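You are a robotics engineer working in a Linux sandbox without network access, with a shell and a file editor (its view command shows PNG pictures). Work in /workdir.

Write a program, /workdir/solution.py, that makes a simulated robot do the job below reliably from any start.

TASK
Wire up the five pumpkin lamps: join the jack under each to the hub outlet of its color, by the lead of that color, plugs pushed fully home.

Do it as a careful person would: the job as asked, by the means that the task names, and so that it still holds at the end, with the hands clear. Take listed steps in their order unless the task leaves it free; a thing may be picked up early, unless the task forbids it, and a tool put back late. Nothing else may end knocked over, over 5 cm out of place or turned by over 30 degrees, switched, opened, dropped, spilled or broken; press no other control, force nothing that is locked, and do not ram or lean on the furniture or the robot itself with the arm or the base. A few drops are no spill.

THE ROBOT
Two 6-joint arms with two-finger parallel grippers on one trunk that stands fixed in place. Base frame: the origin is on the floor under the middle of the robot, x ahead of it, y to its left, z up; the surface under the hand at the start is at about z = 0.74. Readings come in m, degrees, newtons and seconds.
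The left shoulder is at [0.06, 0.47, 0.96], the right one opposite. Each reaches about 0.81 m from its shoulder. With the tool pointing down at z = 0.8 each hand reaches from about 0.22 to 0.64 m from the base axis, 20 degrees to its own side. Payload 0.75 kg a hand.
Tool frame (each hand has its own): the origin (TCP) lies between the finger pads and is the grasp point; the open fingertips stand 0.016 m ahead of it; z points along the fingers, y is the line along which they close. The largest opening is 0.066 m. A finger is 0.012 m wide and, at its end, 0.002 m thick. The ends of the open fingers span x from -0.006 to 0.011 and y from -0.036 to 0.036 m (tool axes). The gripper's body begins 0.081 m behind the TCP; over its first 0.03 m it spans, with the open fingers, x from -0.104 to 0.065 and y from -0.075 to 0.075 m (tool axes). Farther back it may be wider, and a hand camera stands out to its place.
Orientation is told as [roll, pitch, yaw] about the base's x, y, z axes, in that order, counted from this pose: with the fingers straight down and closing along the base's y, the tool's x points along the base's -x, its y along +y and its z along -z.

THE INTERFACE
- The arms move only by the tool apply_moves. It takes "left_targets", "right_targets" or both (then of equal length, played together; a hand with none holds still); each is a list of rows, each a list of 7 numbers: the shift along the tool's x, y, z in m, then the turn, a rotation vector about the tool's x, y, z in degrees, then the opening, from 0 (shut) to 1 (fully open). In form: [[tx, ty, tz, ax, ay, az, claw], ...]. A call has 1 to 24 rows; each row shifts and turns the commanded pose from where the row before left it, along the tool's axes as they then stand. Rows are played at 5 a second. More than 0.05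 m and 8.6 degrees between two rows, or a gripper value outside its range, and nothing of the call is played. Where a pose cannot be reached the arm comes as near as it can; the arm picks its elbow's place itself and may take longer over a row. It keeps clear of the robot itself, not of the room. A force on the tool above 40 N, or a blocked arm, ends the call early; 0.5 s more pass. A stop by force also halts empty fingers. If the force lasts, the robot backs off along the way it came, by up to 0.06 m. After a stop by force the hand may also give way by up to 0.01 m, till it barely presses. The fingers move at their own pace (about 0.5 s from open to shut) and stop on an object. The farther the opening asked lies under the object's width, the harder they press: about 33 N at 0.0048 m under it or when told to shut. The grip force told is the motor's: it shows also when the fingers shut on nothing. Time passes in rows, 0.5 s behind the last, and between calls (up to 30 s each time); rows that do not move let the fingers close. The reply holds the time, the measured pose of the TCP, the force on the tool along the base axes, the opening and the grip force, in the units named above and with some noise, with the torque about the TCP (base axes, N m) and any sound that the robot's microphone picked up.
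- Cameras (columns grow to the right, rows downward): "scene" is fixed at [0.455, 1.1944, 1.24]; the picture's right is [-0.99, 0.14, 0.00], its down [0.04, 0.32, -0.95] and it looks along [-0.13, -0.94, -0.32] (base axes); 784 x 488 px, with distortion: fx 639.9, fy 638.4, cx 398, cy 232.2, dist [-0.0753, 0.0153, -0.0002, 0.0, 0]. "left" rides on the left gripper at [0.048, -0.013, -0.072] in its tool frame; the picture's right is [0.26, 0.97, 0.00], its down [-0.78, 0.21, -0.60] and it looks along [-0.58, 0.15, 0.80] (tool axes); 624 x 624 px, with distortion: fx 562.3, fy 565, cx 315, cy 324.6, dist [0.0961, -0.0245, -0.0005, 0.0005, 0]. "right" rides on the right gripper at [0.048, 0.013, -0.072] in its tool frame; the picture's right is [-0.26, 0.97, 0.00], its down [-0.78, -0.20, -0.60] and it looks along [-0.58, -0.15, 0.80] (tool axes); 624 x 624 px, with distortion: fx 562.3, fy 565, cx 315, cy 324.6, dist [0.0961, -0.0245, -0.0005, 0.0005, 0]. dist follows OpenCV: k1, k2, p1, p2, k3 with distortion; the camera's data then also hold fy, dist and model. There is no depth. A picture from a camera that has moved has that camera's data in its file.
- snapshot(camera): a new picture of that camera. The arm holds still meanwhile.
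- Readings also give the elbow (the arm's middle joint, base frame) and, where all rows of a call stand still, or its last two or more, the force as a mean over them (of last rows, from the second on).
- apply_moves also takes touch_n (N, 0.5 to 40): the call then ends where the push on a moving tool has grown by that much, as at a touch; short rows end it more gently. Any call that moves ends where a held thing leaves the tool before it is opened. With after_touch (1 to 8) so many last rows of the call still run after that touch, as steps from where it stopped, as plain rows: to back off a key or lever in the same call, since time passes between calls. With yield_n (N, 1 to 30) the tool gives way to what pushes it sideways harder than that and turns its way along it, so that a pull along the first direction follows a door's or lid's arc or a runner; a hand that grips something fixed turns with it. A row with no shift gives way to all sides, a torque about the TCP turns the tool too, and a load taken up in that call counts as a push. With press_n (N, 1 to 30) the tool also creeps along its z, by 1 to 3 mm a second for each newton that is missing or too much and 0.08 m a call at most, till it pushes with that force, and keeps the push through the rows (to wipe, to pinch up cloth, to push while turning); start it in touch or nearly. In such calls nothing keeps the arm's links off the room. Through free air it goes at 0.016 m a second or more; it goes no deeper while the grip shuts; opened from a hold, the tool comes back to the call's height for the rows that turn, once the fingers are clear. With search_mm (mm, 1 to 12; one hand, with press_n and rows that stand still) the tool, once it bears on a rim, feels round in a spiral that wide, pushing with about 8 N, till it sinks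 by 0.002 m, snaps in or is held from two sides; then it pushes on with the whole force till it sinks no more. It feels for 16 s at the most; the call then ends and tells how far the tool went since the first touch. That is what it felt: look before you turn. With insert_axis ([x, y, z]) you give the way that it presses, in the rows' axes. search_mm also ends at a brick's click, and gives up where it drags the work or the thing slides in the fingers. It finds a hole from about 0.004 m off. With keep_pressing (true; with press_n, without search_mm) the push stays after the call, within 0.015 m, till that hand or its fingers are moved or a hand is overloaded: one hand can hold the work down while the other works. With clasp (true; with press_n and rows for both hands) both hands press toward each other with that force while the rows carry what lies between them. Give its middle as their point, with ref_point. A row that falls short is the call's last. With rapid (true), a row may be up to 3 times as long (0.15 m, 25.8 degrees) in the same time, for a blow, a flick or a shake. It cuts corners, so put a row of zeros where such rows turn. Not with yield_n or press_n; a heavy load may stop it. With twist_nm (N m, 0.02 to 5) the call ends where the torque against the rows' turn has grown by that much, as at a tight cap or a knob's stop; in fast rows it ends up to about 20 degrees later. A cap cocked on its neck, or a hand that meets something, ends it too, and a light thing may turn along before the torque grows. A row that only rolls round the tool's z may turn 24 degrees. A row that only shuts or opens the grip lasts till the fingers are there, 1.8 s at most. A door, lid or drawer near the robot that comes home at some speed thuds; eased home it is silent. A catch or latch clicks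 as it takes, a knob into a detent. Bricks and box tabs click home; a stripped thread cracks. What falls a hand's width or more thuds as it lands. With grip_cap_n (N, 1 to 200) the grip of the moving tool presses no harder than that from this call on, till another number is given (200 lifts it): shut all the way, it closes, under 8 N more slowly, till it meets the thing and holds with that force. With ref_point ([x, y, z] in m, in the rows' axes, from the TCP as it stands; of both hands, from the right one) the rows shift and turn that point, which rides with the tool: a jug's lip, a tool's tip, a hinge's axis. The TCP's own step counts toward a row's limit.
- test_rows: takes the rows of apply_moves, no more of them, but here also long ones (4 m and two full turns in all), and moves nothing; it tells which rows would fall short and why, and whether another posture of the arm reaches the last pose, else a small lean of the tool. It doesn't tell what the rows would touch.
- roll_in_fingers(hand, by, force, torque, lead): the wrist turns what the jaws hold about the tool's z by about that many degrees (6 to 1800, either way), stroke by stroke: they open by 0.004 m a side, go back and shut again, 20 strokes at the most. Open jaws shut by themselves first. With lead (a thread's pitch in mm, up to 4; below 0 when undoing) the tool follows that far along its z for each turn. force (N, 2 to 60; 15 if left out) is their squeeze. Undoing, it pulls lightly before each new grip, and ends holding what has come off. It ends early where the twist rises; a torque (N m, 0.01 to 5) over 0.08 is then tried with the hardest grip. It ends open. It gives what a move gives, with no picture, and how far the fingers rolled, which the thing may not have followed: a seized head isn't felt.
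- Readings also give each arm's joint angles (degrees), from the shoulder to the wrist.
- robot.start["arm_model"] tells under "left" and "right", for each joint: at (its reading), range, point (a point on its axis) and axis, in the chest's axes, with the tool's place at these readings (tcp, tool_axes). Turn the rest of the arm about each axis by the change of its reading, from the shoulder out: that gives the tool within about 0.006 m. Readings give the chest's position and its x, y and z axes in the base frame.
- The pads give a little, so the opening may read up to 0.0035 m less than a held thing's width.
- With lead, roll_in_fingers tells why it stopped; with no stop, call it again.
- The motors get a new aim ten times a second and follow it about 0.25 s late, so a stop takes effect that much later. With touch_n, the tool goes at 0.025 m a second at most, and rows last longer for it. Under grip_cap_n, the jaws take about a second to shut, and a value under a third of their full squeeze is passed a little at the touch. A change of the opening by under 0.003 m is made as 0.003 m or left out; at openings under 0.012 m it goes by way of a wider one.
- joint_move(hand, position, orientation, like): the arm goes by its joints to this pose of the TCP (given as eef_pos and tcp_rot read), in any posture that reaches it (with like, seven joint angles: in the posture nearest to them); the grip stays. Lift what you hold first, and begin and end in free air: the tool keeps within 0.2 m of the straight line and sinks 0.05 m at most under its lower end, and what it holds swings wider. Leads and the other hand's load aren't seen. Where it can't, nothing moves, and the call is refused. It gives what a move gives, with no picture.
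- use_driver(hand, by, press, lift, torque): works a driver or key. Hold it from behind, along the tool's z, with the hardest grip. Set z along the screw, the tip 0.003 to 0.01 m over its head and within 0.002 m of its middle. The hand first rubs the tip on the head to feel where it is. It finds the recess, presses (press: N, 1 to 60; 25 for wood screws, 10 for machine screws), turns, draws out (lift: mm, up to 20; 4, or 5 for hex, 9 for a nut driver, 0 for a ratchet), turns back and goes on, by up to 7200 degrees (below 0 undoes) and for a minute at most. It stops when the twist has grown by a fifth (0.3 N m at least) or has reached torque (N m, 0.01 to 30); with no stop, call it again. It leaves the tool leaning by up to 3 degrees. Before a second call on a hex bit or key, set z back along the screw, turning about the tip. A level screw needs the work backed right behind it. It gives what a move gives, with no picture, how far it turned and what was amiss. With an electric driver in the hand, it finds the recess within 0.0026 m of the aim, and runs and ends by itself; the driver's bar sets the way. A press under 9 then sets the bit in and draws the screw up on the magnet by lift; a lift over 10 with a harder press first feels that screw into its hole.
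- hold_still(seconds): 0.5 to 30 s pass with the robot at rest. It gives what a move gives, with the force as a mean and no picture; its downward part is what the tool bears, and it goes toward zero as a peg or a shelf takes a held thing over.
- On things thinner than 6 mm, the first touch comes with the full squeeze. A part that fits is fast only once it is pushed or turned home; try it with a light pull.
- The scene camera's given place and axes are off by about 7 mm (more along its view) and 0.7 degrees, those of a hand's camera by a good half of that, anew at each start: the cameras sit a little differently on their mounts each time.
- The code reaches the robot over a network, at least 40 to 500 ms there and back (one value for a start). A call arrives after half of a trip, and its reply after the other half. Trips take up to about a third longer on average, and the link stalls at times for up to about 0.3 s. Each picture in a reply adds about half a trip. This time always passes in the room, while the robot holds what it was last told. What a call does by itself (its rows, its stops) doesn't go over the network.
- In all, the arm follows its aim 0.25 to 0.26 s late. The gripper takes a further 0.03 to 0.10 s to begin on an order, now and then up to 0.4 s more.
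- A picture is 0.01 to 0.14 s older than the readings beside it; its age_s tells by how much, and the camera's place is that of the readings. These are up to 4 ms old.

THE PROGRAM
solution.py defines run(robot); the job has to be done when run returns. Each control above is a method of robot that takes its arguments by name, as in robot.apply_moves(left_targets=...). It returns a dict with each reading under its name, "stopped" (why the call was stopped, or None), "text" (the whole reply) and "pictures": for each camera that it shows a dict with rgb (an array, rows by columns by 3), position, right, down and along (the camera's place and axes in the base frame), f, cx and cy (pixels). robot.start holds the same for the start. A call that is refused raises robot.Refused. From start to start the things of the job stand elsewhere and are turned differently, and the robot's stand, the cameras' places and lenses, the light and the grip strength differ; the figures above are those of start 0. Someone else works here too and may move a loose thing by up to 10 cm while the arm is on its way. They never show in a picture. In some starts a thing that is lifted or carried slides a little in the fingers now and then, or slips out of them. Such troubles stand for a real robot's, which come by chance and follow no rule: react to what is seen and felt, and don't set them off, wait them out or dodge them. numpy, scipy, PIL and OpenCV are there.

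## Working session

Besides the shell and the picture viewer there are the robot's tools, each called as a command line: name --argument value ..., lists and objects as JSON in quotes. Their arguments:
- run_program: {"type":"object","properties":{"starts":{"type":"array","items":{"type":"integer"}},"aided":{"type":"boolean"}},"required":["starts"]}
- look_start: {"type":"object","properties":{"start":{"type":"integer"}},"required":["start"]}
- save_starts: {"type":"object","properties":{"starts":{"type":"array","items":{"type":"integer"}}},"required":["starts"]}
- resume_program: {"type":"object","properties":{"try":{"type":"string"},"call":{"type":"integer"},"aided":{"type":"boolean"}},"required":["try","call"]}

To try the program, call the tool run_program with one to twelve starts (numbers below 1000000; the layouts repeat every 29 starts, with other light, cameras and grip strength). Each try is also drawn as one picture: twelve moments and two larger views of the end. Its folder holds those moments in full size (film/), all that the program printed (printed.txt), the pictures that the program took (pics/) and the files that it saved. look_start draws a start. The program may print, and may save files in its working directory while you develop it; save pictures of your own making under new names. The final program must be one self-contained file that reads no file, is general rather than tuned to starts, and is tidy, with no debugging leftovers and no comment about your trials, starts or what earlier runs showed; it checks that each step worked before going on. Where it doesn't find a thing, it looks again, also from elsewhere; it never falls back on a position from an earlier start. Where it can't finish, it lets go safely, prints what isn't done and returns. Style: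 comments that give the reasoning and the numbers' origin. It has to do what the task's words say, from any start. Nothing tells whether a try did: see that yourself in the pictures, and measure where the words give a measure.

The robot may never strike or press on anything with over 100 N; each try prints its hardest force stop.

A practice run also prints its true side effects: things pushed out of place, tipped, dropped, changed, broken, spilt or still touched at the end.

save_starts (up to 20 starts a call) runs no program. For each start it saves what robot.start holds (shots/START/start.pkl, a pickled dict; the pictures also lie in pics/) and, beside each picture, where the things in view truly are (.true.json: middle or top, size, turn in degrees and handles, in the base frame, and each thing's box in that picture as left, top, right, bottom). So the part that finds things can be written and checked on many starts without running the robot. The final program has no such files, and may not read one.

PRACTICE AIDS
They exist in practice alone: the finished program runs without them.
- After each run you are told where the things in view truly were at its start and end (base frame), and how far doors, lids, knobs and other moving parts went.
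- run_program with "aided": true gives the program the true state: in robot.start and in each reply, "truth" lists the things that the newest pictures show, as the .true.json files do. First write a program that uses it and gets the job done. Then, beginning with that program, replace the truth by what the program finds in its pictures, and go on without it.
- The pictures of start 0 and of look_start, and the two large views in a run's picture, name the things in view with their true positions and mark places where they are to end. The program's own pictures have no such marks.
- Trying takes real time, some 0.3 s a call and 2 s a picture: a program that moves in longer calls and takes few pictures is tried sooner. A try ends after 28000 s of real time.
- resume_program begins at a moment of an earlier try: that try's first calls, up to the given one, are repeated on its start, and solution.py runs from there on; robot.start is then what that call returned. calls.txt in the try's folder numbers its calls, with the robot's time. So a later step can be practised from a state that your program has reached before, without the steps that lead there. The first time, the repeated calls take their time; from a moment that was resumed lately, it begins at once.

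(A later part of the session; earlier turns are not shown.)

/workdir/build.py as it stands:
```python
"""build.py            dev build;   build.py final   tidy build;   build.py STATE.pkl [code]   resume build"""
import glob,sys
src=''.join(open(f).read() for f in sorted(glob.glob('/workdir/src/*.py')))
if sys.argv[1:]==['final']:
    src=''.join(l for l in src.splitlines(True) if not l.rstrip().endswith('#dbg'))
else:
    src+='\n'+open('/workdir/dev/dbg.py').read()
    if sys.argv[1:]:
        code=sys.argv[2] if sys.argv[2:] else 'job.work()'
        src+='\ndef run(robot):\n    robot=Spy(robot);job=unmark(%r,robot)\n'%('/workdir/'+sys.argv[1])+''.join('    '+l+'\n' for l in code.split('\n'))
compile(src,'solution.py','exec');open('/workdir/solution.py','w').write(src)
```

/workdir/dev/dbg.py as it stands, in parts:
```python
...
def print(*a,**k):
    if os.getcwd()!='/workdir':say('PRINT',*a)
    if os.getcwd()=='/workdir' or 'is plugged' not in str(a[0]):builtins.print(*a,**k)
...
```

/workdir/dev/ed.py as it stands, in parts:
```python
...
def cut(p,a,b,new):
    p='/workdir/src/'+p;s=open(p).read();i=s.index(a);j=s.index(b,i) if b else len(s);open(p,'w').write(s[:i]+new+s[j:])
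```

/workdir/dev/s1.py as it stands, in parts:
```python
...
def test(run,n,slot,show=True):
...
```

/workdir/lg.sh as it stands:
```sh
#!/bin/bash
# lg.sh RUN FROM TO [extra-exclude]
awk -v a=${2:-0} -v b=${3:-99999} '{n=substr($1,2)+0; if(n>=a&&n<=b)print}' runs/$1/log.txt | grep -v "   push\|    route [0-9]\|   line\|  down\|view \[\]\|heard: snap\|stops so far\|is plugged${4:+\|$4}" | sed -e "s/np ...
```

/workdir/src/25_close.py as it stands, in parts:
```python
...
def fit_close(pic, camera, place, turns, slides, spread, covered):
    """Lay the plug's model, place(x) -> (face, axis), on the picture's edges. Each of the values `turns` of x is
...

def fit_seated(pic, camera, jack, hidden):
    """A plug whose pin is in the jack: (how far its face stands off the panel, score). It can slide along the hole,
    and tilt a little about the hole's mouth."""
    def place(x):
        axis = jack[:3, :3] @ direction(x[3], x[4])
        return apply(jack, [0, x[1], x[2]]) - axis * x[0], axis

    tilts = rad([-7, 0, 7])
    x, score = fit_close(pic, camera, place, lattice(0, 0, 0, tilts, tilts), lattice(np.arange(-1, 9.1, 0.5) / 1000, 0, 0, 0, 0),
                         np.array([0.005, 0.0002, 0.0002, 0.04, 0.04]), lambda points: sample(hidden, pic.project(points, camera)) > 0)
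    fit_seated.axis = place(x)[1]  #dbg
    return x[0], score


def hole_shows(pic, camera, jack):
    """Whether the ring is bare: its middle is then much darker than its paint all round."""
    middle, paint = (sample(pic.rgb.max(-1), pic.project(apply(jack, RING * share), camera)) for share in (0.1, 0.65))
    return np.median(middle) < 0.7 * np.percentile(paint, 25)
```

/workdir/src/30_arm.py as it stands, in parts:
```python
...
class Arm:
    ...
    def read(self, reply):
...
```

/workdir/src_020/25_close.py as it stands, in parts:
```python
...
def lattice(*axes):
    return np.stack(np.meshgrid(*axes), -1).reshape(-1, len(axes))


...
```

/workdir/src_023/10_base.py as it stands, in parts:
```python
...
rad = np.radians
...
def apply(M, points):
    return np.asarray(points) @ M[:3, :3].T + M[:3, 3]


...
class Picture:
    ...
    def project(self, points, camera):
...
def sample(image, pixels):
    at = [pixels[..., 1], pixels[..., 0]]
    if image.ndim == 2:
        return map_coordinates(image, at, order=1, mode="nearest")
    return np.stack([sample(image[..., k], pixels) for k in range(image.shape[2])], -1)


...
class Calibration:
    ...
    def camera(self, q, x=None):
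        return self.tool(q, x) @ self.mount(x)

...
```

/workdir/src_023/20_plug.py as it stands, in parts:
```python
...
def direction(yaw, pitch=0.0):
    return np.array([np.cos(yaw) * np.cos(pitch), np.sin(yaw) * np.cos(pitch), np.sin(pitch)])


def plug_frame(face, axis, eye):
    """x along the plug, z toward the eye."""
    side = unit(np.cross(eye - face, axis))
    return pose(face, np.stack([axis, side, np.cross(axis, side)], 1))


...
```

View /workdir/viz/g.png

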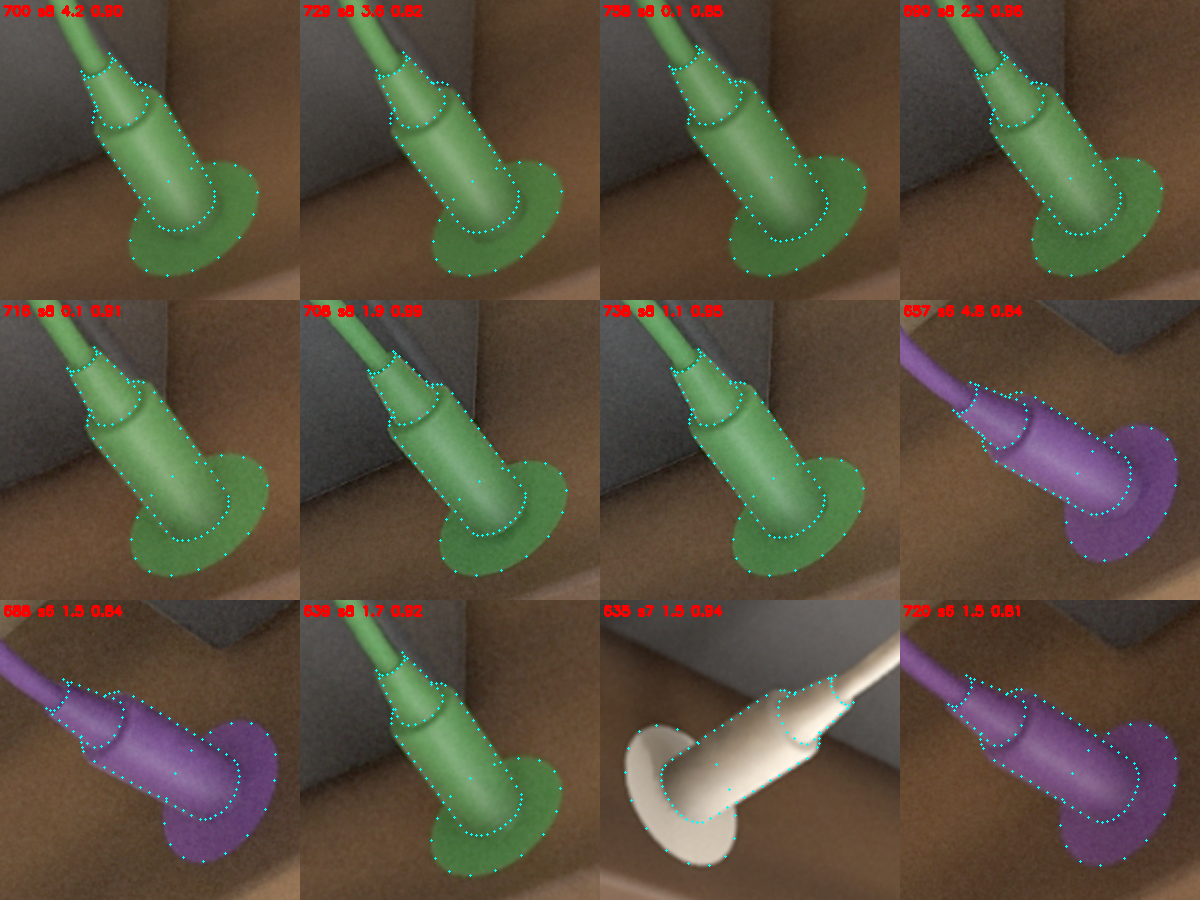

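```bash
cd /workdir && sed -n 60,130p src/25_close.py && cat dev/ed.py
```

```text
def edge_strength(pic):
    """For 8 directions of the normal, how much each pixel looks like a sharp edge in any colour (0 to 1).
    Close up, shade and the light thrown back by the table spoil the paints' tints, but not their edges."""
    light = np.log(cv2.GaussianBlur(pic.rgb, (0, 0), 1.2) + 25)
    du, dv = (cv2.Sobel(light, cv2.CV_32F, *order, scale=1 / 8) for order in ((1, 0), (0, 1)))
    layers = []
    for a in np.arange(8) * np.pi / 8:
        c, s = np.float32([np.cos(a), np.sin(a)])
        across = np.linalg.norm(du * c + dv * s, axis=2) - np.linalg.norm(dv * c - du * s, axis=2)
        layers.append(np.clip(across / 0.04, 0, 1))
    return np.array(layers)


def fit_close(pic, camera, place, turns, slides, spread, covered):
    """Lay the plug's model, place(x) -> (face, axis), on the picture's edges. Each of the values `turns` of x is
    tried with all `slides`, which only shift the plug, and the best few are refined. x is kept near 0 by its
    spread; covered(points) tells which points something may hide. Gives x and the share of edges that was found."""
    eye, size = camera[:3, 3], np.array(pic.rgb.shape[1::-1])
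    light = np.log(cv2.GaussianBlur(pic.rgb, (0, 0), 0.8) + 25)
    rough = np.array([cv2.GaussianBlur(cv2.dilate(layer, np.ones((3, 3))), (0, 0), 2) for layer in edge_strength(pic)])

    def model(x):
        frame = plug_frame(*place(x), eye)
        points, along, _ = plug_edges(apply(inverse(frame), eye))
        pixels, normals = edge_pixels(pic, camera, frame, points, along)
        shown = ~covered(apply(frame, points)) & pic.inside(pixels, 4)
        return points[shown], pixels[shown], normals[shown], shown.sum() / max(len(shown), 1)

    def unlikely(x):
        return 0.004 * ((x / spread) ** 2).sum(-1)

    def slid(x):
        _, pixels, normals, share = model(x)
        face = place(x)[0]
        shifts = slides[:, :3] @ [place(x + step)[0] - face for step in np.eye(5)[:3]]
        moves = pic.project(face + shifts, camera) - pic.project(face, camera)
        u, v = np.moveaxis(np.clip(pixels + moves[:, None] + 0.5, 0, size - 1).astype(int), -1, 0)
        layer = np.round(np.arctan2(normals[:, 1], normals[:, 0]) * 8 / np.pi).astype(int) % 8
        merit = rough[layer, v, u].sum(1) / max(len(pixels), 1) * min(share / 0.6, 1) - unlikely(x + slides)
        return merit.max(), x + slides[merit.argmax()]

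    def refine(x):
        for reach in (7, 5, 3, 3):
            points, pixels, normals, share = model(x)
            if share < 0.3:
                return x, 0.0
            steps = np.arange(-reach - 1, reach + 1.1, 0.5)
            line = pixels[:, None] + normals[:, None] * steps[:, None]
            beside = (normals[:, ::-1] * [-1, 1])[:, None]
            profiles = np.mean([sample(light, line + beside * k) for k in (-1.5, 0, 1.5)], 0)
            sharp = np.linalg.norm(np.gradient(profiles, 0.5, axis=1), axis=2)
            peak = (sharp[:, 1:-1] >= sharp[:, :-2]) & (sharp[:, 1:-1] >= sharp[:, 2:])
            i, k = np.arange(len(sharp)), 1 + (peak * np.sqrt(sharp[:, 1:-1]) * np.exp(-(steps[1:-1] / reach) ** 2)).argmax(1)
            a, b, c = sharp[i, k - 1], sharp[i, k], sharp[i, k + 1]
            edges = pixels + normals * (steps[k] + 0.5 * (a - c) / np.minimum(2 * (a - 2 * b + c), -1e-9))[:, None]
            weight = np.clip(b / 0.02 - 0.6, 0, 1) * peak.any(1)  # grain alone reaches about 0.012 a pixel

            def residual(y):
                e = ((pic.project(apply(plug_frame(*place(y), eye), points), camera) - edges) * normals).sum(1)
                return np.r_[np.clip(e, -20, 20) * weight, y / spread], np.r_[np.full(len(e), reach / 2.5), np.full(5, 3.0)]

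            x = solve(residual, x, 1e-6, 3)
        return x, (weight * (np.abs(residual(x)[0][:-5]) < 1.6)).mean() * min(share / 0.6, 1)

    starts = sorted(map(slid, turns), key=lambda start: -start[0])
    return max((refine(x) for _, x in starts[:8]), key=lambda fit: fit[1] - unlikely(fit[0]))


def fit_loose(pic, camera, plug, hidden):
def sub(p,*pairs):
    p='/workdir/src/'+p;s=open(p).read()
    for a,b in pairs:
        assert s.count(a)==1,(p,s.count(a),a)
        s=s.replace(a,b)
    open(p,'w').write(s)
def cut(p,a,b,new):
    p='/workdir/src/'+p;s=open(p).read();i=s.index(a);j=s.index(b,i) if b else len(s);open(p,'w').write(s[:i]+new+s[j:])
```

```bash
cd /workdir && python3 - <<'E'
import sys;sys.path.insert(0,'dev')
from ed import *
cut('25_close.py','def fit_seated','def hole_shows','''def fit_seated(pic, camera, jack, hidden):
    """A plug whose pin is in the jack: (how far its face stands off the panel, score). It can slide along the hole,
    and tilt a little about the hole's mouth. A tilt toward the camera looks just like a slide, so that is held fast."""
    frame = plug_frame(jack[:3, 3], jack[:3, 0], camera[:3, 3])

    def place(x):
        axis = frame[:3, :3] @ direction(x[3], x[4])
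        return apply(jack, [0, x[1], x[2]]) - axis * x[0], axis

    x, score = fit_close(pic, camera, place, lattice(0, 0, 0, rad(np.arange(-9, 10, 3)), 0), lattice(np.arange(-1, 9.1, 0.5) / 1000, 0, 0, 0, 0),
                         np.array([0.005, 0.0002, 0.0002, 0.06, 0.003]), lambda points: sample(hidden, pic.project(points, camera)) > 0)
    fit_seated.axis = place(x)[1]  #dbg
    return x[0], score


''')
E
grep -n -A8 "def plug_frame" src/20_plug.py; python3 build.py
cat > dev/s3.py <<'E'
exec(open('/workdir/dev/s1.py').read().split("if __name__")[0])
import io,contextlib
G=[]
for run in sorted(glob.glob('runs/024_*'))[int(sys.argv[1])::2]:
    run=run[5:]
    for l in open(f'runs/{run}/log.txt'):
        m=re.match(r'\[(\d+)\]\s+inspect (\d) gap (\S+)',l)
        if m:
            with contextlib.redirect_stdout(io.StringIO()):g,sc,h,ag=test(run,int(m[1]),int(m[2]),False)
            if sc>.75:G.append(g*1e3)
            if sc<.8 or g>0.0011:print(run,m[1],m[2],'old',m[3],'new %.1f %.2f'%(g*1e3,sc),h,ag)
print(np.mean(G),np.std(G),len(G),np.percentile(G,[0,5,50,95,100]))
if sys.argv[1]=='0':
  for run in ('023_start7','023_start8','023_start12'):
    for l in open(f'runs/{run}/log.txt'):
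        m=re.match(r'\[(\d+)\]\s+inspect (\d)',l)
        if m:test(run,int(m[1]),int(m[2]))
  for n,s in zip((731,734,738,741,744),range(5,10)):test('023_start6',n,s)
E
(python3 dev/s3.py 1 > /tmp/a1 &  python3 dev/s3.py 0 > /tmp/a0; wait); cat /tmp/a1 /tmp/a0
```

```text
52:def plug_frame(face, axis, eye):
53-    """x along the plug, z toward the eye."""
54-    side = unit(np.cross(eye - face, axis))
55-    return pose(face, np.stack([axis, side, np.cross(axis, side)], 1))
56-
57-
58-def plug_edges(eye):
59-    """The painted body's visible edges in the plug's frame: points, their directions, and which of them are on
60-    the silhouette."""
024_start13 629 2 old 0.4 new 0.2 0.76 False 17
024_start13 635 4 old 0.6 new 1.3 0.82 False 31
024_start15 234 6 old 3.5 new 3.2 0.44 True 32
024_start15 671 0 old 0.7 new 0.9 0.76 False 31
024_start15 674 1 old 0.2 new -0.5 0.60 False 28
024_start15 693 6 old 0.5 new 1.3 0.82 False 28
024_start15 700 8 old 4.2 new 0.9 0.70 False 31
024_start15 729 8 old 3.6 new 0.0 0.78 False 30
024_start17 216 6 old 3.1 new 3.1 0.64 True 30
024_start17 266 6 old 3.6 new 3.1 0.66 True 31
024_start17 811 6 old 0.7 new 1.4 0.75 False 28
024_start17 818 8 old 0.4 new 1.9 0.89 False 32
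024_start4 635 7 old 1.5 new 1.4 0.94 False 32
024_start4 639 8 old 1.7 new 1.5 0.89 False 30
024_start7 312 8 old 3.3 new 3.2 0.38 True 32
0.4602993620329265 0.505051511129364 40 [-0.2 -0.1  0.3  1.4  1.9]
024_start12 708 8 old 1.9 new 2.7 0.87 False 31
024_start14 432 7 old 3.3 new 3.5 0.41 True 32
024_start14 723 3 old 0.7 new 0.0 0.78 False 25
024_start14 726 4 old 0.2 new 1.1 0.92 False 25
024_start16 651 4 old 0.6 new 1.2 0.95 False 32
024_start16 657 6 old 4.8 new 2.0 0.84 False 32
024_start18 726 8 old 0.5 new 1.3 0.90 False 25
024_start6 206 6 old 2.1 new 2.3 0.99 False 28
024_start6 690 8 old 2.3 new 1.1 0.91 False 32
0.5585215247446353 0.6064803202762801 55 [-0.4 -0.3  0.5  1.5  2.7]
023_start7 1413 1 ang 50 [-2.   0.5  2.1] 31 gap 2.9 [10.5 -2.1] 0.39 True
023_start7 1416 1 ang 47 [-2.2  1.4  1.2] 32 gap 3.7 [ 4.4 -4.4] 0.49 True
023_start7 1419 5 ang 51 [-1.5  1.   2.1] 32 gap 0.4 [ 0.8 -0.2] 0.93 False
023_start7 1428 2 ang 49 [-0.9  0.4  0.9] 31 gap 0.3 [-6.3  1.1] 0.97 False
023_start7 1431 6 ang 50 [-0.4  0.4  0.3] 24 gap 3.0 [-8.4  1.5] 0.56 True
023_start7 1434 6 ang 47 [-0.7  0.5  0.3] 20 gap 3.5 [-0.1  0.1] 0.42 True
023_start7 1443 0 ang 51 [-2.1  0.3  2.3] 31 gap 3.2 [ 4.6 -0.9] 0.29 True
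023_start7 1446 0 ang 47 [-2.3  1.5  1.6] 32 gap 4.1 [-4.5  4.4] 0.36 True
023_start7 1449 7 ang 51 [-1.8  0.8  2.5] 32 gap 3.2 [ 7.7 -1.4] 0.43 True
023_start7 1452 7 ang 41 [-2.4  1.7  1.4] 33 gap 4.7 [ 0.2 -0.1] 0.45 True
023_start8 637 3 ang 32 [-1.9  0.6  0.5] 36 gap 3.8 [10.2 -3.4] 0.99 False
023_start8 641 9 ang 51 [-1.3 -0.8  2.3] 31 gap 3.1 [-3.8 -0.7] 0.20 True
023_start8 644 9 ang 48 [-1.2 -1.9  1.4] 32 gap 3.7 [1.3 1.3] 0.19 True
023_start12 672 0 ang 50 [-1.   0.4  1.4] 31 gap 0.6 [-0.6  0.1] 0.91 False
023_start12 682 4 ang 51 [-0.5  0.1  0. ] 28 gap 3.4 [-4.5 -0.9] 0.50 True
023_start12 685 8 ang 51 [ 0.9 -0.  -1.4] 30 gap 2.7 [2.7 0.5] 0.95 False
023_start6 731 5 ang 54 [-2.6  0.5  5.3] 31 gap 0.3 [ 1.  -0.2] 0.88 False
023_start6 734 6 ang 54 [ 2.6 -0.6 -2. ] 28 gap 1.1 [-2.6  0.5] 0.92 False
023_start6 738 7 ang 54 [-3.2 -0.1  3.7] 31 gap 3.5 [0.5 0.1] 0.89 False
023_start6 741 8 ang 53 [ 3.5  1.4 -3.9] 30 gap 1.2 [-1.6 -0.3] 0.91 False
023_start6 744 9 ang 53 [-2.2 -0.3  3.7] 32 gap 0.1 [1.5 0.3] 0.99 False
```

```bash
cd /workdir && for s in 0.012 0.022; do sed -i -E "s/0.0002, 0.06, [0-9.]+\]/0.0002, 0.06, $s]/" src/25_close.py; python3 build.py; (python3 dev/s3.py 1 > /tmp/a1 &  python3 dev/s3.py 0 > /tmp/a0; wait); echo == $s; cat /tmp/a1 /tmp/a0 | grep -v True; done
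```

```text
== 0.012
024_start13 629 2 old 0.4 new 0.3 0.77 False 17
024_start15 671 0 old 0.7 new 0.8 0.78 False 31
024_start15 674 1 old 0.2 new -0.3 0.63 False 28
024_start15 700 8 old 4.2 new 1.7 0.84 False 31
024_start15 729 8 old 3.6 new -0.1 0.78 False 30
024_start17 811 6 old 0.7 new 1.1 0.75 False 28
024_start4 635 7 old 1.5 new 1.5 0.94 False 32
024_start4 639 8 old 1.7 new 1.6 0.92 False 30
0.503312062590781 0.4026308276386834 42 [-0.1  0.1  0.4  1.4  1.7]
024_start12 708 8 old 1.9 new 2.3 0.94 False 31
024_start16 657 6 old 4.8 new 2.1 0.82 False 32
024_start18 717 5 old 1.2 new 1.1 0.96 False 32
024_start18 720 6 old 1.5 new 1.1 0.79 False 22
024_start6 206 6 old 2.1 new 2.3 0.99 False 28
0.6191044752842076 0.5011377382046959 55 [-0.1  0.   0.5  1.4  2.3]
023_start7 1419 5 ang 51 [-1.5  1.   2.1] 32 gap 0.5 [ 0.7 -0.4] 0.93 False
023_start7 1428 2 ang 49 [-0.9  0.4  0.9] 31 gap 0.6 [-6.3  0. ] 0.97 False
023_start8 637 3 ang 32 [-1.9  0.6  0.5] 36 gap 3.2 [10.4 -2.8] 0.93 False
023_start12 672 0 ang 50 [-1.   0.4  1.4] 31 gap 0.7 [-0.6 -0.1] 0.93 False
023_start12 685 8 ang 51 [ 0.9 -0.  -1.4] 30 gap 2.6 [2.6 0.8] 0.96 False
023_start6 731 5 ang 54 [-2.6  0.5  5.3] 31 gap 0.4 [ 1.  -0.8] 0.88 False
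023_start6 734 6 ang 54 [ 2.6 -0.6 -2. ] 28 gap 1.0 [-2.5  0.7] 0.91 False
023_start6 738 7 ang 54 [-3.2 -0.1  3.7] 31 gap 3.4 [0.4 0.3] 0.89 False
023_start6 741 8 ang 53 [ 3.5  1.4 -3.9] 30 gap 1.1 [-1.7 -0.2] 0.91 False
023_start6 744 9 ang 53 [-2.2 -0.3  3.7] 32 gap 0.2 [ 1.6 -0.1] 0.99 False
== 0.022
024_start13 629 2 old 0.4 new 0.4 0.77 False 17
024_start15 671 0 old 0.7 new 0.9 0.80 False 31
024_start15 674 1 old 0.2 new -0.0 0.63 False 28
024_start15 700 8 old 4.2 new 2.5 0.85 False 31
024_start15 729 8 old 3.6 new -0.2 0.78 False 30
024_start4 635 7 old 1.5 new 1.5 0.94 False 32
024_start4 639 8 old 1.7 new 1.8 0.93 False 30
0.5242994125561844 0.4610224152788978 42 [-0.2  0.1  0.4  1.4  2.5]
024_start12 708 8 old 1.9 new 2.0 0.99 False 31
024_start16 657 6 old 4.8 new 2.3 0.84 False 32
024_start16 688 6 old 1.5 new 1.4 0.88 False 31
024_start18 717 5 old 1.2 new 1.2 0.96 False 32
024_start18 720 6 old 1.5 new 1.4 0.81 False 22
024_start6 206 6 old 2.1 new 2.2 0.99 False 28
0.6540087238744231 0.48044348109359325 55 [0.  0.1 0.5 1.6 2.3]
023_start7 1419 5 ang 51 [-1.5  1.   2.1] 32 gap 0.6 [ 0.7 -0.6] 0.93 False
023_start7 1428 2 ang 49 [-0.9  0.4  0.9] 31 gap 0.8 [-6.2 -0.5] 0.97 False
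023_start8 637 3 ang 32 [-1.9  0.6  0.5] 36 gap 2.9 [10.6 -2.6] 0.93 False
023_start12 672 0 ang 50 [-1.   0.4  1.4] 31 gap 0.7 [-0.7 -0.3] 0.93 False
023_start12 685 8 ang 51 [ 0.9 -0.  -1.4] 30 gap 2.5 [2.6 1.1] 0.95 False
023_start6 731 5 ang 54 [-2.6  0.5  5.3] 31 gap 0.6 [ 0.8 -1.4] 0.87 False
023_start6 734 6 ang 54 [ 2.6 -0.6 -2. ] 28 gap 0.9 [-2.4  0.9] 0.91 False
023_start6 738 7 ang 54 [-3.2 -0.1  3.7] 31 gap 3.4 [0.3 0.6] 0.90 False
023_start6 741 8 ang 53 [ 3.5  1.4 -3.9] 30 gap 1.2 [-1.6 -0.3] 0.91 False
023_start6 744 9 ang 53 [-2.2 -0.3  3.7] 32 gap 0.3 [ 1.9 -0.8] 0.97 False
```

```bash
cd /workdir && for a in "7 232 302" "6 150 223" "14 360 421" "15 160 221" "16 480 529" "17 150 253" "17 600 659"; do set -- $a; echo "--- $1"; ./lg.sh 024_start$1 $2 $3 "route\|mark\|view" | cut -c1-150; done
```

```text
--- 7
[232] == slot 8 green jack (g(397.0,190.3,746.0,28,-0|1.00), 'left', ([-0.8,  0. ,  0.6]), 'lean 0', True)
[236]   seen g(396.2,189.2,746.1,28,0|0.97) was g(397.0,190.3,746.0,28,-0|1.00) green
[241]   width 0.0108
[244]   held [-0.9 -0.1  0.7] [0.  0.9 0.3] bite 6.0 score 0.91 w 0.0108
[248]   held [-1.8 -0.1  1.1] [0.  0.9 0.3] bite 6.3 score 0.86 w 0.0108
[248]   rings [ 2.   0.  -1.2] 60 lean 0 [ 55.7  37.   87.2 -45.9  44.4  85.3]
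[268]    end [ 0.4 -0.5 -0.3] False [-19.1   8.7   0.2]
[272]   held [-2.  -0.3  2.4] [ 0.  -7.6 -0. ] bite 5.5 score 0.85 w 0.0108
[272]   rings [ 1.5  0.1 -1. ] 47 lean 0 [ 55.1  37.3  86.5 -47.1  43.7  86. ]
[298]    end [ 9.8 -1.5  1. ] False [-25.7  10.8  -2.2]
[302]   held [-9.9 -0.1  1.7] [ -0.  -11.8   0.3] bite 5.4 score 0.88 w 0.0111
[302] PRINT Setback: the plug didn't go into the green jack.
--- 6
[151] == slot 6 purple jack (p(265.0,-58.5,746.1,-98,0|1.00), 'left', ([-0.8,  0. ,  0.6]), 'lean 0', True)
[156]   seen p(263.9,-53.7,747.1,-98,-0|0.95) was p(265.0,-58.5,746.1,-98,0|1.00) purple
[161]   width 0.0109
[164]   held [ 0.2 -0.1  1. ] [0.  0.2 0.3] bite 6.0 score 0.92 w 0.0109
[168]   held [-1.9 -0.3  1.5] [0.  1.  0.5] bite 6.7 score 0.94 w 0.0106
[168]   rings [-0.5  0.  -0.5] 63 lean -22 [ 60.5  53.   58.4 -34.6  39.   88.6]
[195]    end [ 5.8 -0.   2. ] False [-21.2   8.2  -4.9]
[199]   held [ 2.7 -1.1 -1.9] [ 0.  -3.  -1.6] bite 2.1 score 0.59 w 0.0102
[199] PRINT Setback: the plug didn't go into the purple jack.
[200]   !! ['stopped in row 1 (left hand): the held thing left the tool; ']
[200] PRINT Setback: the left arm was stopped: stopped in row 1 (left hand): the held thing left the tool; .
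[206]   inspect 6 gap 2.1 score 0.96 28 [ 0.9 -1.  -1.7] [-1.4  3.4] False
[212]   width 0.0109
[217]    end [8.7 0.4 0. ] True [-8.  -1.5  0.6]
[223]   inspect 6 gap 0.6 score 0.95 20 [ 1.7  1.3 -1.9] [2.5 0.7] False
--- 14
[369]    end [11.   0.6  1.4] True [-18.1  -8.   -1.3]
[375] == slot 7 white jack (w(367.2,-146.7,746.1,79,0|0.80), 'right', ([-0.8,  0. ,  0.6]), 'lean 0', True)
[380]   seen w(367.4,-147.8,746.4,79,1|0.90) was w(367.2,-146.7,746.1,79,0|0.80) white
[384]   width 0.011
[387]   held [ 1.8  0.3 -0.9] [-0.  -2.   1.4] bite 3.5 score 0.80 w 0.0110
[391]   held [-0.5  0.4 -0.3] [0.  0.3 1.1] bite 4.8 score 0.83 w 0.0110
[391]   rings [ 0.9 -0.4 -1.4] 74 lean 22 [ 54.2  53.7  56.4 -25.   37.6  79.9]
[418]   !! ['stopped in row 1 (right hand): the arm was blocked; ']
[421]   held [-2.7  0.2  1.7] [ 0. -4. -0.] bite 5.8 score 0.86 w 0.0110
[421] PRINT Setback: the plug didn't go into the white jack.
--- 15
[160]   seen p(328.3,-48.2,745.5,-95,-0|0.94) was p(328.0,-50.3,746.1,-95,0|1.00) purple
[163]   width 0.0111
[164]   spot p(350.7,-140.0,746.0,-60,0|1.00) 0.8026411103325083
[174] == slot 6 purple jack (p(341.1,-121.8,746.0,-92,-0|0.98), 'right', ([-0.8,  0. ,  0.6]), 'lean 8', True)
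[178]   seen p(341.5,-118.1,746.7,-92,-0|0.95) was p(341.1,-121.8,746.0,-92,-0|0.98) purple
[182]   width 0.0111
[185]   held [-0.1  0.1 -0.3] [-0.  -0.   0.1] bite 4.7 score 0.94 w 0.0111
[189]   held [-1.5  0.1  0.3] [-0.   1.2 -0.6] bite 5.6 score 0.88 w 0.0111
[189]   rings [ 1.2  0.2 -1.3] 70 lean 0 [ 48.   34.3  91.  -44.9  36.9  78.7]
[217]    end [14.8  0.4  1.1] False [-24.1  -9.   -3.6]
[221]   held [-11.4   0.2   0.8] [-0.   1.8 -0.2] bite 5.9 score 0.87 w 0.0111
[221] PRINT Setback: the plug didn't go into the purple jack.
--- 16
[482]   width 0.0108
[485]   held [-1.1 -0.1  1.1] [0.  0.3 0.3] bite 6.2 score 0.95 w 0.0108
[489]   held [-2.  -0.2  1.6] [0.  0.4 0.3] bite 6.7 score 0.95 w 0.0108
[489]   rings [-0.3 -0.2  0.1] 65 lean 0 [ 48.1  26.5 106.  -48.5  33.   87.7]
[510]    end [ 8.9 -0.   1.5] True [-16.2   7.8   0.2]
[516] == slot 1 yellow outlet (y(256.5,296.8,746.0,92,0|0.98), 'left', ([-0.8,  0. ,  0.6]), 'lean 8', True)
[520]   seen y(256.6,296.4,746.4,92,-0|0.99) was y(256.5,296.8,746.0,92,0|0.98) yellow
[526]   width 0.0111
[529]   held [-2.2 -0.1 -0.4] [0.  0.3 0.1] bite 4.6 score 0.97 w 0.0111
[529] PRINT Setback: the plug didn't go into the yellow outlet.
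--- 17
[154]   seen p(377.9,-88.4,746.4,-89,-0|0.97) was p(376.7,-88.2,746.0,-89,-0|1.00) purple
[157]   width 0.0113
[158]   spot p(334.3,-120.0,746.0,-60,0|1.00) 0.9656176136294934
[168] == slot 6 purple jack (p(338.8,-117.4,746.0,-65,-0|1.00), 'right', ([-0.8,  0. ,  0.6]), 'lean 0', True)
[172]   seen p(337.9,-116.4,746.2,-65,-1|0.95) was p(338.8,-117.4,746.0,-65,-0|1.00) purple
[176]   width 0.0109
[179]   held [-0.2  0.1  1.4] [-0.   0.4 -0.2] bite 6.5 score 0.91 w 0.0109
[183]   held [-1.4  0.2  2. ] [-0.   0.2 -0.4] bite 7.1 score 0.81 w 0.0109
[183]   rings [ 2.4 -0.6 -1.9] 71 lean 0 [ 49.6  40.8  79.1 -36.8  43.2  75.8]
[200]    end [-0.8  0.2 -0.8] False [-19.5  -8.3  -0.6]
[204]   held [-1.   0.1  3.3] [ 0.  -9.2 -0.4] bite 5.8 score 0.92 w 0.0107
[204] PRINT Setback: the plug didn't go into the purple jack.
[206]   spot p(414.3,-120.0,746.0,-20,0|1.00) 0.5684023907617851
[216]   inspect 6 gap 3.1 score 0.67 30 [ 2.8  1.  -3.7] [0.7 0.9] True
[219] == slot 6 purple jack (p(416.4,-119.0,746.2,-20,0|1.00), 'right', ([-0.8,  0. ,  0.6]), 'lean 0', True)
[223]   seen p(415.7,-119.5,745.9,-20,-0|0.99) was p(416.4,-119.0,746.2,-20,0|1.00) purple
[226]   width 0.0109
[229]   held [-0.4  0.1  0.1] [-0.   0.2 -0.1] bite 5.1 score 0.96 w 0.0109
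[233]   held [-1.9  0.2  0.9] [ 0.  -0.1 -0.2] bite 5.9 score 0.85 w 0.0109
[233]   rings [ 2.3 -0.6 -1.8] 68 lean 0 [ 49.7  40.5  79.  -36.7  43.8  75.6]
[249]    end [-0.5  0.3 -0.8] False [-19.4 -10.8   1.7]
[253]   held [-2.5  0.2  2.8] [ 0.  -9.8 -0.4] bite 5.5 score 0.88 w 0.0107
[253] PRINT Setback: the plug didn't go into the purple jack.
--- 17
[603] == slot 5 yellow jack (y(327.0,-145.7,746.0,-68,-0|1.00), 'right', ([-0.8,  0. ,  0.6]), 'lean 0', True)
[607]   seen y(325.8,-144.0,745.9,-68,-1|0.97) was y(327.0,-145.7,746.0,-68,-0|1.00) yellow
[612]   width 0.0111
[615]   held [ 1.  -0.3  0.9] [ 0.  -1.4 -0.8] bite 5.5 score 0.90 w 0.0111
[619]   held [-0.  -0.1  1.5] [ 0.  -0.7 -1.1] bite 6.3 score 0.86 w 0.0111
[619]   rings [-1.7 -0.2 -1. ] 71 lean -7 [ 37.4  25.9 105.4 -40.6  27.9  73.8]
[636]    end [10.1 -0.1  0.4] True [-13.6  -5.1   0.7]
[642] == slot 3 orange outlet (o(260.2,-390.1,746.0,-129,-1|0.90), 'right', ([-0.8,  0. ,  0.6]), 'lean -8', True)
[646]   seen o(259.8,-388.2,745.3,-129,-0|0.96) was o(260.2,-390.1,746.0,-129,-1|0.90) orange
[651]   width 0.0111
[654]   held [ 2.  -0.1 -2.1] [-0.   0.2 -0.7] bite 3.0 score 0.91 w 0.0111
[659]   held [ 3.  -0.2 -0.6] [ 0.  -7.6 -0.4] bite 1.9 score 0.93 w 0.0111
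[659] PRINT Setback: the plug didn't go into the orange outlet.
```

```bash
cd /workdir && sed -i -E "s/0.0002, 0.06, [0-9.]+\]/0.0002, 0.06, 0.012]/" src/25_close.py; cat dev/pushes.py; sed -n 1,60p src/25_close.py; grep "^\[2[01][0-9]\]" runs/024_start15/log.txt | grep "push\|line" | cut -c1-100
```

```text
import re,sys,glob,numpy as np
num=lambda s:[float(x) for x in re.findall(r'-?\d+\.?\d*',s)]
def pushes(pattern):
  out=[]
  for f in sorted(glob.glob('/workdir/runs/%s/log.txt'%pattern)):
    rows=[];slot=None
    for l in open(f):
        if '== slot' in l: slot=int(l.split()[3]);hand='L' if "'left'" in l else 'R'
        if '  held' in l: held=num(l)[1:]
        if '  rings' in l: lean=num(l.split('lean')[1])
        if '   push' in l: rows.append(num(l))
        if '   end' in l and rows:
            out.append(dict(run=f.split('/')[-2],slot=slot,hand=hand,rows=np.array([r[:9] for r in rows]),ok='True' in l,end=num(l),held=held,lean=lean[0],q=lean[1:]));rows=[]
        if 'Setback' in l: rows=[]
  return out
if __name__=='__main__':
  P=pushes(sys.argv[1])
  P.sort(key=lambda p:p['rows'][:,4].max())
  for p in P:
    r=p['rows'];i=np.argmax(r[:,1]>1.5);k=r[:,4].argmax()
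    print(p['run'][9:].rjust(2),int(r[0,0]),p['slot'],p['hand'],'ok' if p['ok'] else 'NO','F %4.1f x %4.1f c(%4.1f %4.1f) d(%4.1f %4.1f) Fyz(%5.1f %5.1f) F0 %5.1f pit %5.1f n %d'%(r[k,4],r[k,1],*r[i,2:4],*(r[k,2:4]-r[i,2:4]),*r[k,6:8],r[0,5],p['held'][4],len(r)))


# ---------------------------------------------------------------- close views past the fingers

def finger_mask(pic, mount, width, margin=3):
    """1 where a finger fills the picture: the wedge between its back and front edges."""
    mask = np.zeros(pic.rgb.shape[:2], np.uint8)
    (back, tip_back), _, (tip_front, front) = FINGER_EDGES
    share = np.linspace(0, 1.9, 12)[:, None]
    edge = np.vstack([(tip_back + share * (back - tip_back))[::-1], tip_front + share * (front - tip_front)])
    for side in (-1, 1):
        p = pic.project((edge + [0, width / 2, 0]) * [1, side, 1], mount)
        far = [p[-1] + 9 * (p[-1] - p[-3]), [312 + 3000 * side, 3000], p[0] + 9 * (p[0] - p[2])]
        cv2.fillPoly(mask, [np.int32(np.vstack([p, far]))], 1)
    return cv2.dilate(mask, np.ones((2 * margin + 1,) * 2, np.uint8))


def plug_mask(pic, camera, face, axis, margin=0.001):
    """1 where a plug and the first stretch of its cord show."""
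    mask = np.zeros(pic.rgb.shape[:2], np.uint8)
    frame = plug_frame(face, axis, camera[:3, 3])
    for a, b, r in ((0, PIN_L, PIN_R), (-BARREL_L, 0, BARREL_R), (-TAIL_L - 0.02, -BARREL_L, TAIL_R[0])):
        rims = np.vstack([RING * (r + margin) / RING_R + [s, 0, 0] for s in (a - margin, b + margin)])
        cv2.fillPoly(mask, [cv2.convexHull(np.int32(pic.project(apply(frame, rims), camera)))], 1)
    return mask


HOLE_R = 0.0032  # the dark middle of a ring


def fit_rings(pic, camera, fixture, hidden, slots):
    """The shift of the fixture (in its own axes, some 4 mm at most) that lays the visible arcs of these slots' rings
    and holes on their edges in the picture. Gives the shift, and the number of edge points that agree."""
    light = np.log(cv2.GaussianBlur(pic.rgb, (0, 0), 0.7) + 8)
    outer = np.tile(np.repeat([True, False], len(RING)), len(slots))
    radial = np.tile(RING / RING_R, (2 * len(slots), 1))
    points = np.repeat(SLOTS[slots], 2 * len(RING), 0) + radial * np.where(outer, RING_R, HOLE_R)[:, None]
    eye = inverse(fixture) @ camera
    x = np.zeros(3)
    for reach in (14, 8, 4, 3):
        pixels = pic.project(points + x, eye)
        tangent = unit(pic.project(points + x + 1e-4 * np.cross(EX, radial), eye) - pixels + 1e-9)
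        normals = tangent[:, ::-1] * [-1, 1]
        normals *= np.sign((normals * (pic.project(points + x + 1e-4 * radial, eye) - pixels)).sum(1))[:, None]
        steps = np.arange(-reach, reach + 0.1, 0.5)
        line = pixels[:, None] + normals[:, None] * steps[:, None]
        # A ring is lighter than its ground, and its hole darker than the ring, in the strongest channel at least.
        profiles = sample(light, line).max(-1) * np.where(outer, 1, -1)[:, None]
        offset, steep = strongest_fall(profiles, steps)
        edges = pixels + normals * offset[:, None]
        good = ((steep > 0.03) & pic.inside(edges, 3) & (sample(hidden, edges) == 0) & (sample(hidden, pixels) == 0)
                & ((points - eye[:3, 3]) @ eye[:3, 2] > 0.05) & (outer | (reach < 10)))

        def residual(y):
            e = ((pic.project(points[good] + y, eye) - edges[good]) * normals[good]).sum(1)
            return np.r_[e, y / 0.004], np.r_[np.full(len(e), max(reach / 5, 0.7)), np.full(3, 1e3)]

        x = solve(residual, x, 1e-6, 4)
    return x, (np.abs(residual(x)[0][:-3]) < 1.5).sum()

[200]    push [ 0.8  0.2 -0.7] 7.8 [-12.2  -7.1   4.9] 0.0111
[201]    push [ 0.9  0.3 -0.7] 10.0 [-14.4  -6.3   3.1] 0.0111
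[202]    push [ 1.1  0.5 -0.8] 9.6 [-14.   -6.    4.4] 0.0111
[203]    push [ 1.4  0.5 -0.8] 10.1 [-14.5  -4.6   3.1] 0.0111
[204]    push [ 1.6  0.5 -0.9] 12.9 [-17.3  -7.    3. ] 0.0111
[205]    push [ 1.7  0.6 -0.9] 10.2 [-14.6  -4.9   2.2] 0.0111
[206]    push [ 2.1  0.5 -0.9] 15.2 [-19.6  -7.5   2. ] 0.0111
[207]    push [ 2.3  0.3 -0.8] 18.2 [-22.6  -9.5   0.5] 0.0111
[208]    push [ 2.4  0.3 -0.8] 21.3 [-25.8 -11.8   3.7] 0.0111
[209]    push [ 3.3  0.2 -1.4] 22.5 [-27.  -11.9   1.9] 0.0111
[210]    push [ 4.   0.5 -1.5] 25.0 [-29.5 -13.7   1.8] 0.0111
[211]    push [ 4.7  0.5 -1.5] 24.6 [-29.1 -11.9   1.9] 0.0111
[212]    push [ 5.7  0.4 -1.3] 22.6 [-27.   -8.8   1.1] 0.0111
[213]    push [ 6.   0.5 -1.2] 23.6 [-28.1 -11.9   0.5] 0.0111
[214]    push [ 7.2  0.4 -1. ] 24.0 [-28.4 -10.8   0.3] 0.0111
[215]    push [ 8.8  0.5 -0.8] 26.4 [-30.9 -13.4  -0.1] 0.0111
[216]    push [ 9.1  0.6 -0.8] 26.5 [-31.  -13.2  -0.6] 0.0111
[217]    push [14.8  0.4  1.1] 19.7 [-24.1  -9.   -3.6] 0.0115
```

```bash
cd /workdir && cat > dev/p2.py <<'E'
import re,sys,glob,numpy as np
np.set_printoptions(precision=1,suppress=True,linewidth=200)
num=lambda s:[float(x) for x in re.findall(r'-?\d+\.?\d*',s)]
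out=[]
for f in sorted(glob.glob('runs/02[34]*/log.txt')):
    rows=[];H=[]
    for l in open(f):
        if '== slot' in l: slot=int(l.split()[3]);hand='L' if "'left'" in l else 'R';H=[];rows=[]
        if '  held' in l: H.append(num(l)[1:])
        if '  rings' in l: ring=num(l)[1:];rows=[]
        if 'inspect' in l:H=[]
        if '   push' in l: rows.append(num(l))
        if '   end' in l and rows and len(H)==2:
            r=np.array([r[:9] for r in rows]);out.append(dict(run=f.split('/')[1],slot=slot,hand=hand,r=r,ok='True' in l,H=np.array(H),ring=ring));rows=[]
def Fat(r,x):
    return r[r[:,1]<=x,4].max()
for p in out:p['F']=Fat(p['r'],2.2)-np.median(p['r'][(p['r'][:,1]<-1.5),4][-2:]) if (p['r'][:,1]<-1.5).any() else 0
out.sort(key=lambda p:-p['F'])
print(len(out),np.percentile([p['F'] for p in out],[10,50,75,90]))
for p in out[:32]:
    r=p['r'];i=np.abs(r[:,1]+.5).argmin()
    print(p['run'][2:].replace('start',''),int(r[0,0]),p['slot'],p['hand'],'ok' if p['ok'] else 'NO','F %.1f raw %.1f'%(p['F'],Fat(r,2.2)),'tip',r[i,2:4],'dH',(p['H'][1]-p['H'][0])[[0,1,2,4]],'ring',np.array(p['ring'][:5]))
X=np.array([[*p['r'][np.abs(p['r'][:,1]+.5).argmin(),2:4]*[1 if p['hand']=='L' else -1,1],*(p['H'][1]-p['H'][0])[[0,2,4]],p['H'][1][4],p['ring'][0],p['ring'][2],p['slot']>4,p['hand']=='L'] for p in out]);F=np.array([p['F'] for p in out])
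for n,x in zip('tipy tipz dHx dHz dHp pitch rx rz jack L'.split(),X.T):print(n,'mean %.2f sd %.2f corr %.2f'%(x.mean(),x.std(),np.corrcoef(x,F)[0,1]),'top %.2f'%x[:20].mean())
E
python3 dev/p2.py; ls runs/024_start15/pics | head -5
```

```text
203 [ 3.2  6.5  8.6 10.3]
3_10 291 8 L ok F 15.8 raw 17.9 tip [-0.3  0.1] dH [-0.6 -0.2 -0.2  0.2] ring [ 2.3  0.1 -1.2  0.   0. ]
4_13 254 8 L ok F 13.8 raw 14.7 tip [-0.5 -0. ] dH [-1.2  0.   1.  -3.6] ring [  2.2   0.4  -0.8  49.  -15. ]
3_6 314 6 L ok F 13.4 raw 12.1 tip [-0.4 -0.2] dH [-2.  -0.2  0.5  0.5] ring [ 0.5 -0.  -0.5 23.   0. ]
4_17 403 8 L ok F 13.1 raw 15.2 tip [-0.7  0.1] dH [-1.6 -0.2  0.5  1.6] ring [ 1.6  0.1 -1.3 50.   0. ]
4_13 163 6 R ok F 13.1 raw 16.6 tip [0.2 0.3] dH [-1.6  0.2  0.8  0.6] ring [ 1.1 -0.  -1.3 70.  -7. ]
4_15 190 6 R NO F 12.6 raw 15.2 tip [0.4 1. ] dH [-1.4  0.   0.6  1.2] ring [ 1.2  0.2 -1.3 70.   0. ]
4_6 382 8 L NO F 12.2 raw 14.5 tip [-0.4  0.2] dH [-2.  -0.1  1.  -1.9] ring [ 1.8 -0.3 -1.3 47.   0. ]
3_8 177 2 L ok F 11.7 raw 12.1 tip [0.1 0.3] dH [ 0.   0.   0.  -0.5] ring [-0.2 -0.2  0.   6.  80. ]
3_11 581 7 R ok F 11.7 raw 10.8 tip [ 0.3 -0.3] dH [-0.2 -0.1 -0.1  0.9] ring [ 0.5  0.  -0.7  0.  21. ]
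3_7 469 3 L ok F 11.6 raw 12.4 tip [0.  0.1] dH [ 0.7  0.3 -0.2 -0.6] ring [-0.4 -0.4 -0.4  0.   0. ]
3_6 492 7 R ok F 11.3 raw 12.0 tip [ 0.3 -0.6] dH [-1.5  0.1  0.6  0.6] ring [ 2.   0.  -0.4  0.   0. ]
4_7 251 8 L NO F 11.2 raw 14.4 tip [-0.4 -0.4] dH [-0.9  0.   0.4  0. ] ring [ 2.   0.  -1.2 60.   0. ]
3_8 217 4 L ok F 11.1 raw 9.8 tip [-0.5  0.7] dH [ 0.3  0.2 -0.4 -0.5] ring [ 0.1 -0.1 -0.3  0.   0. ]
4_7 668 9 L ok F 10.8 raw 12.8 tip [0.  0.3] dH [-1.4 -0.1  0.6  0.7] ring [ 0.1 -0.1 -0.1 72.   0. ]
4_17 120 2 L ok F 10.7 raw 9.9 tip [ 0.1 -0.5] dH [-0.6  0.1  0.1  0.1] ring [ -0.4   0.1  -0.3 188.    0. ]
3_8 287 6 R ok F 10.7 raw 11.6 tip [0.  0.5] dH [-0.7 -0.   0.5 -1.4] ring [ 2.5 -0.  -1.   0.   0. ]
4_14 614 1 L ok F 10.6 raw 14.1 tip [ 0.1 -0.1] dH [ 0.3  0.2  0.  -0.5] ring [ 0.8 -0.  -0.  84.  -7. ]
4_6 565 1 L ok F 10.6 raw 8.8 tip [-0.1  0.7] dH [ 0.7  0.3  0.  -1.5] ring [-0.3 -0.  -0.9 71.   0. ]
3_10 248 6 R ok F 10.4 raw 10.1 tip [ 0.1 -0.7] dH [-1.   0.1  0.7 -0.6] ring [ 1.1 -0.4 -0.5  0.   0. ]
3_4 123 2 L ok F 10.4 raw 10.5 tip [-0.3 -0.2] dH [-1.1 -0.2  0.2  0.2] ring [-0.4  0.1 -0.3  0.  81. ]
4_7 121 2 R ok F 10.4 raw 9.8 tip [-1.2  0.7] dH [ 0.9 -0.1 -0.1 -1.9] ring [  0.2   0.3   0.2 145.    0. ]
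3_9 410 3 R ok F 10.3 raw 9.2 tip [0.5 0.7] dH [ 1.  -0.2 -0.2 -1.4] ring [ 1.2 -0.1 -0.1  0.   0. ]
4_15 296 0 R ok F 10.2 raw 10.5 tip [0.7 0.9] dH [-0.5 -0.1 -0.1  0.3] ring [ 0.2  0.2 -0.8 98.   0. ]
3_12 404 3 R ok F 10.2 raw 10.8 tip [-0.3 -1.6] dH [ 0.3 -0.1  0.  -0.5] ring [0.2 0.2 0.4 0.  0. ]
3_13 302 8 L ok F 10.1 raw 12.0 tip [-0.5 -0.7] dH [-1.5 -0.2  0.2  1.1] ring [ 2.4  0.5 -0.8  0.   0. ]
3_5 275 6 R ok F 10.0 raw 12.5 tip [0.1 0.2] dH [-1.7  0.3  0.8  0.5] ring [ 1.8  0.4 -0.9  0.   0. ]
4_4 411 1 L ok F 9.9 raw 8.4 tip [-0.3  0. ] dH [-0.6  0.1  0.5 -0.2] ring [ -0.1   0.1   0.2  70.  -15. ]
4_16 122 4 L ok F 9.7 raw 8.2 tip [ 0.  -0.1] dH [-0.3  0.  -0.1 -0.2] ring [  0.5   0.1  -0.5 144.    0. ]
4_17 691 3 L ok F 9.7 raw 8.6 tip [-0.2  0.7] dH [ 0.6  0.2 -0.1 -0.6] ring [-0.5  0.2 -0.2 52.   0. ]
3_10 121 2 L ok F 9.7 raw 8.9 tip [0.6 0. ] dH [-0.5  0.1  0.  -0.2] ring [-0.5 -0.4 -0.3  0.  49. ]
4_17 185 6 R NO F 9.6 raw 14.1 tip [ 0.3 -0.8] dH [-1.2  0.1  0.6 -0.2] ring [ 2.4 -0.6 -1.9 71.   0. ]
3_13 247 6 R ok F 9.6 raw 9.9 tip [-0.1 -0.1] dH [ 0.8 -0.1 -0.1 -1.5] ring [ 1.2 -0.2 -1.3  0.   0. ]
tipy mean -0.19 sd 0.45 corr -0.10 top -0.23
tipz mean 0.04 sd 0.56 corr 0.02 top 0.06
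dHx mean -0.61 sd 0.83 corr -0.07 top -0.79
dHz mean 0.22 sd 0.41 corr 0.07 top 0.33
dHp mean -0.20 sd 1.04 corr 0.08 top -0.22
pitch mean -0.51 sd 1.51 corr 0.14 top -0.51
rx mean 0.17 sd 1.08 corr 0.46 top 0.91
rz mean -0.46 sd 0.50 corr -0.29 top -0.69
jack mean 0.51 sd 0.50 corr -0.05 top 0.65
L mean 0.45 sd 0.50 corr 0.27 top 0.70
000_left.json
000_left.png
000_right.json
000_right.png
000_scene.json
```

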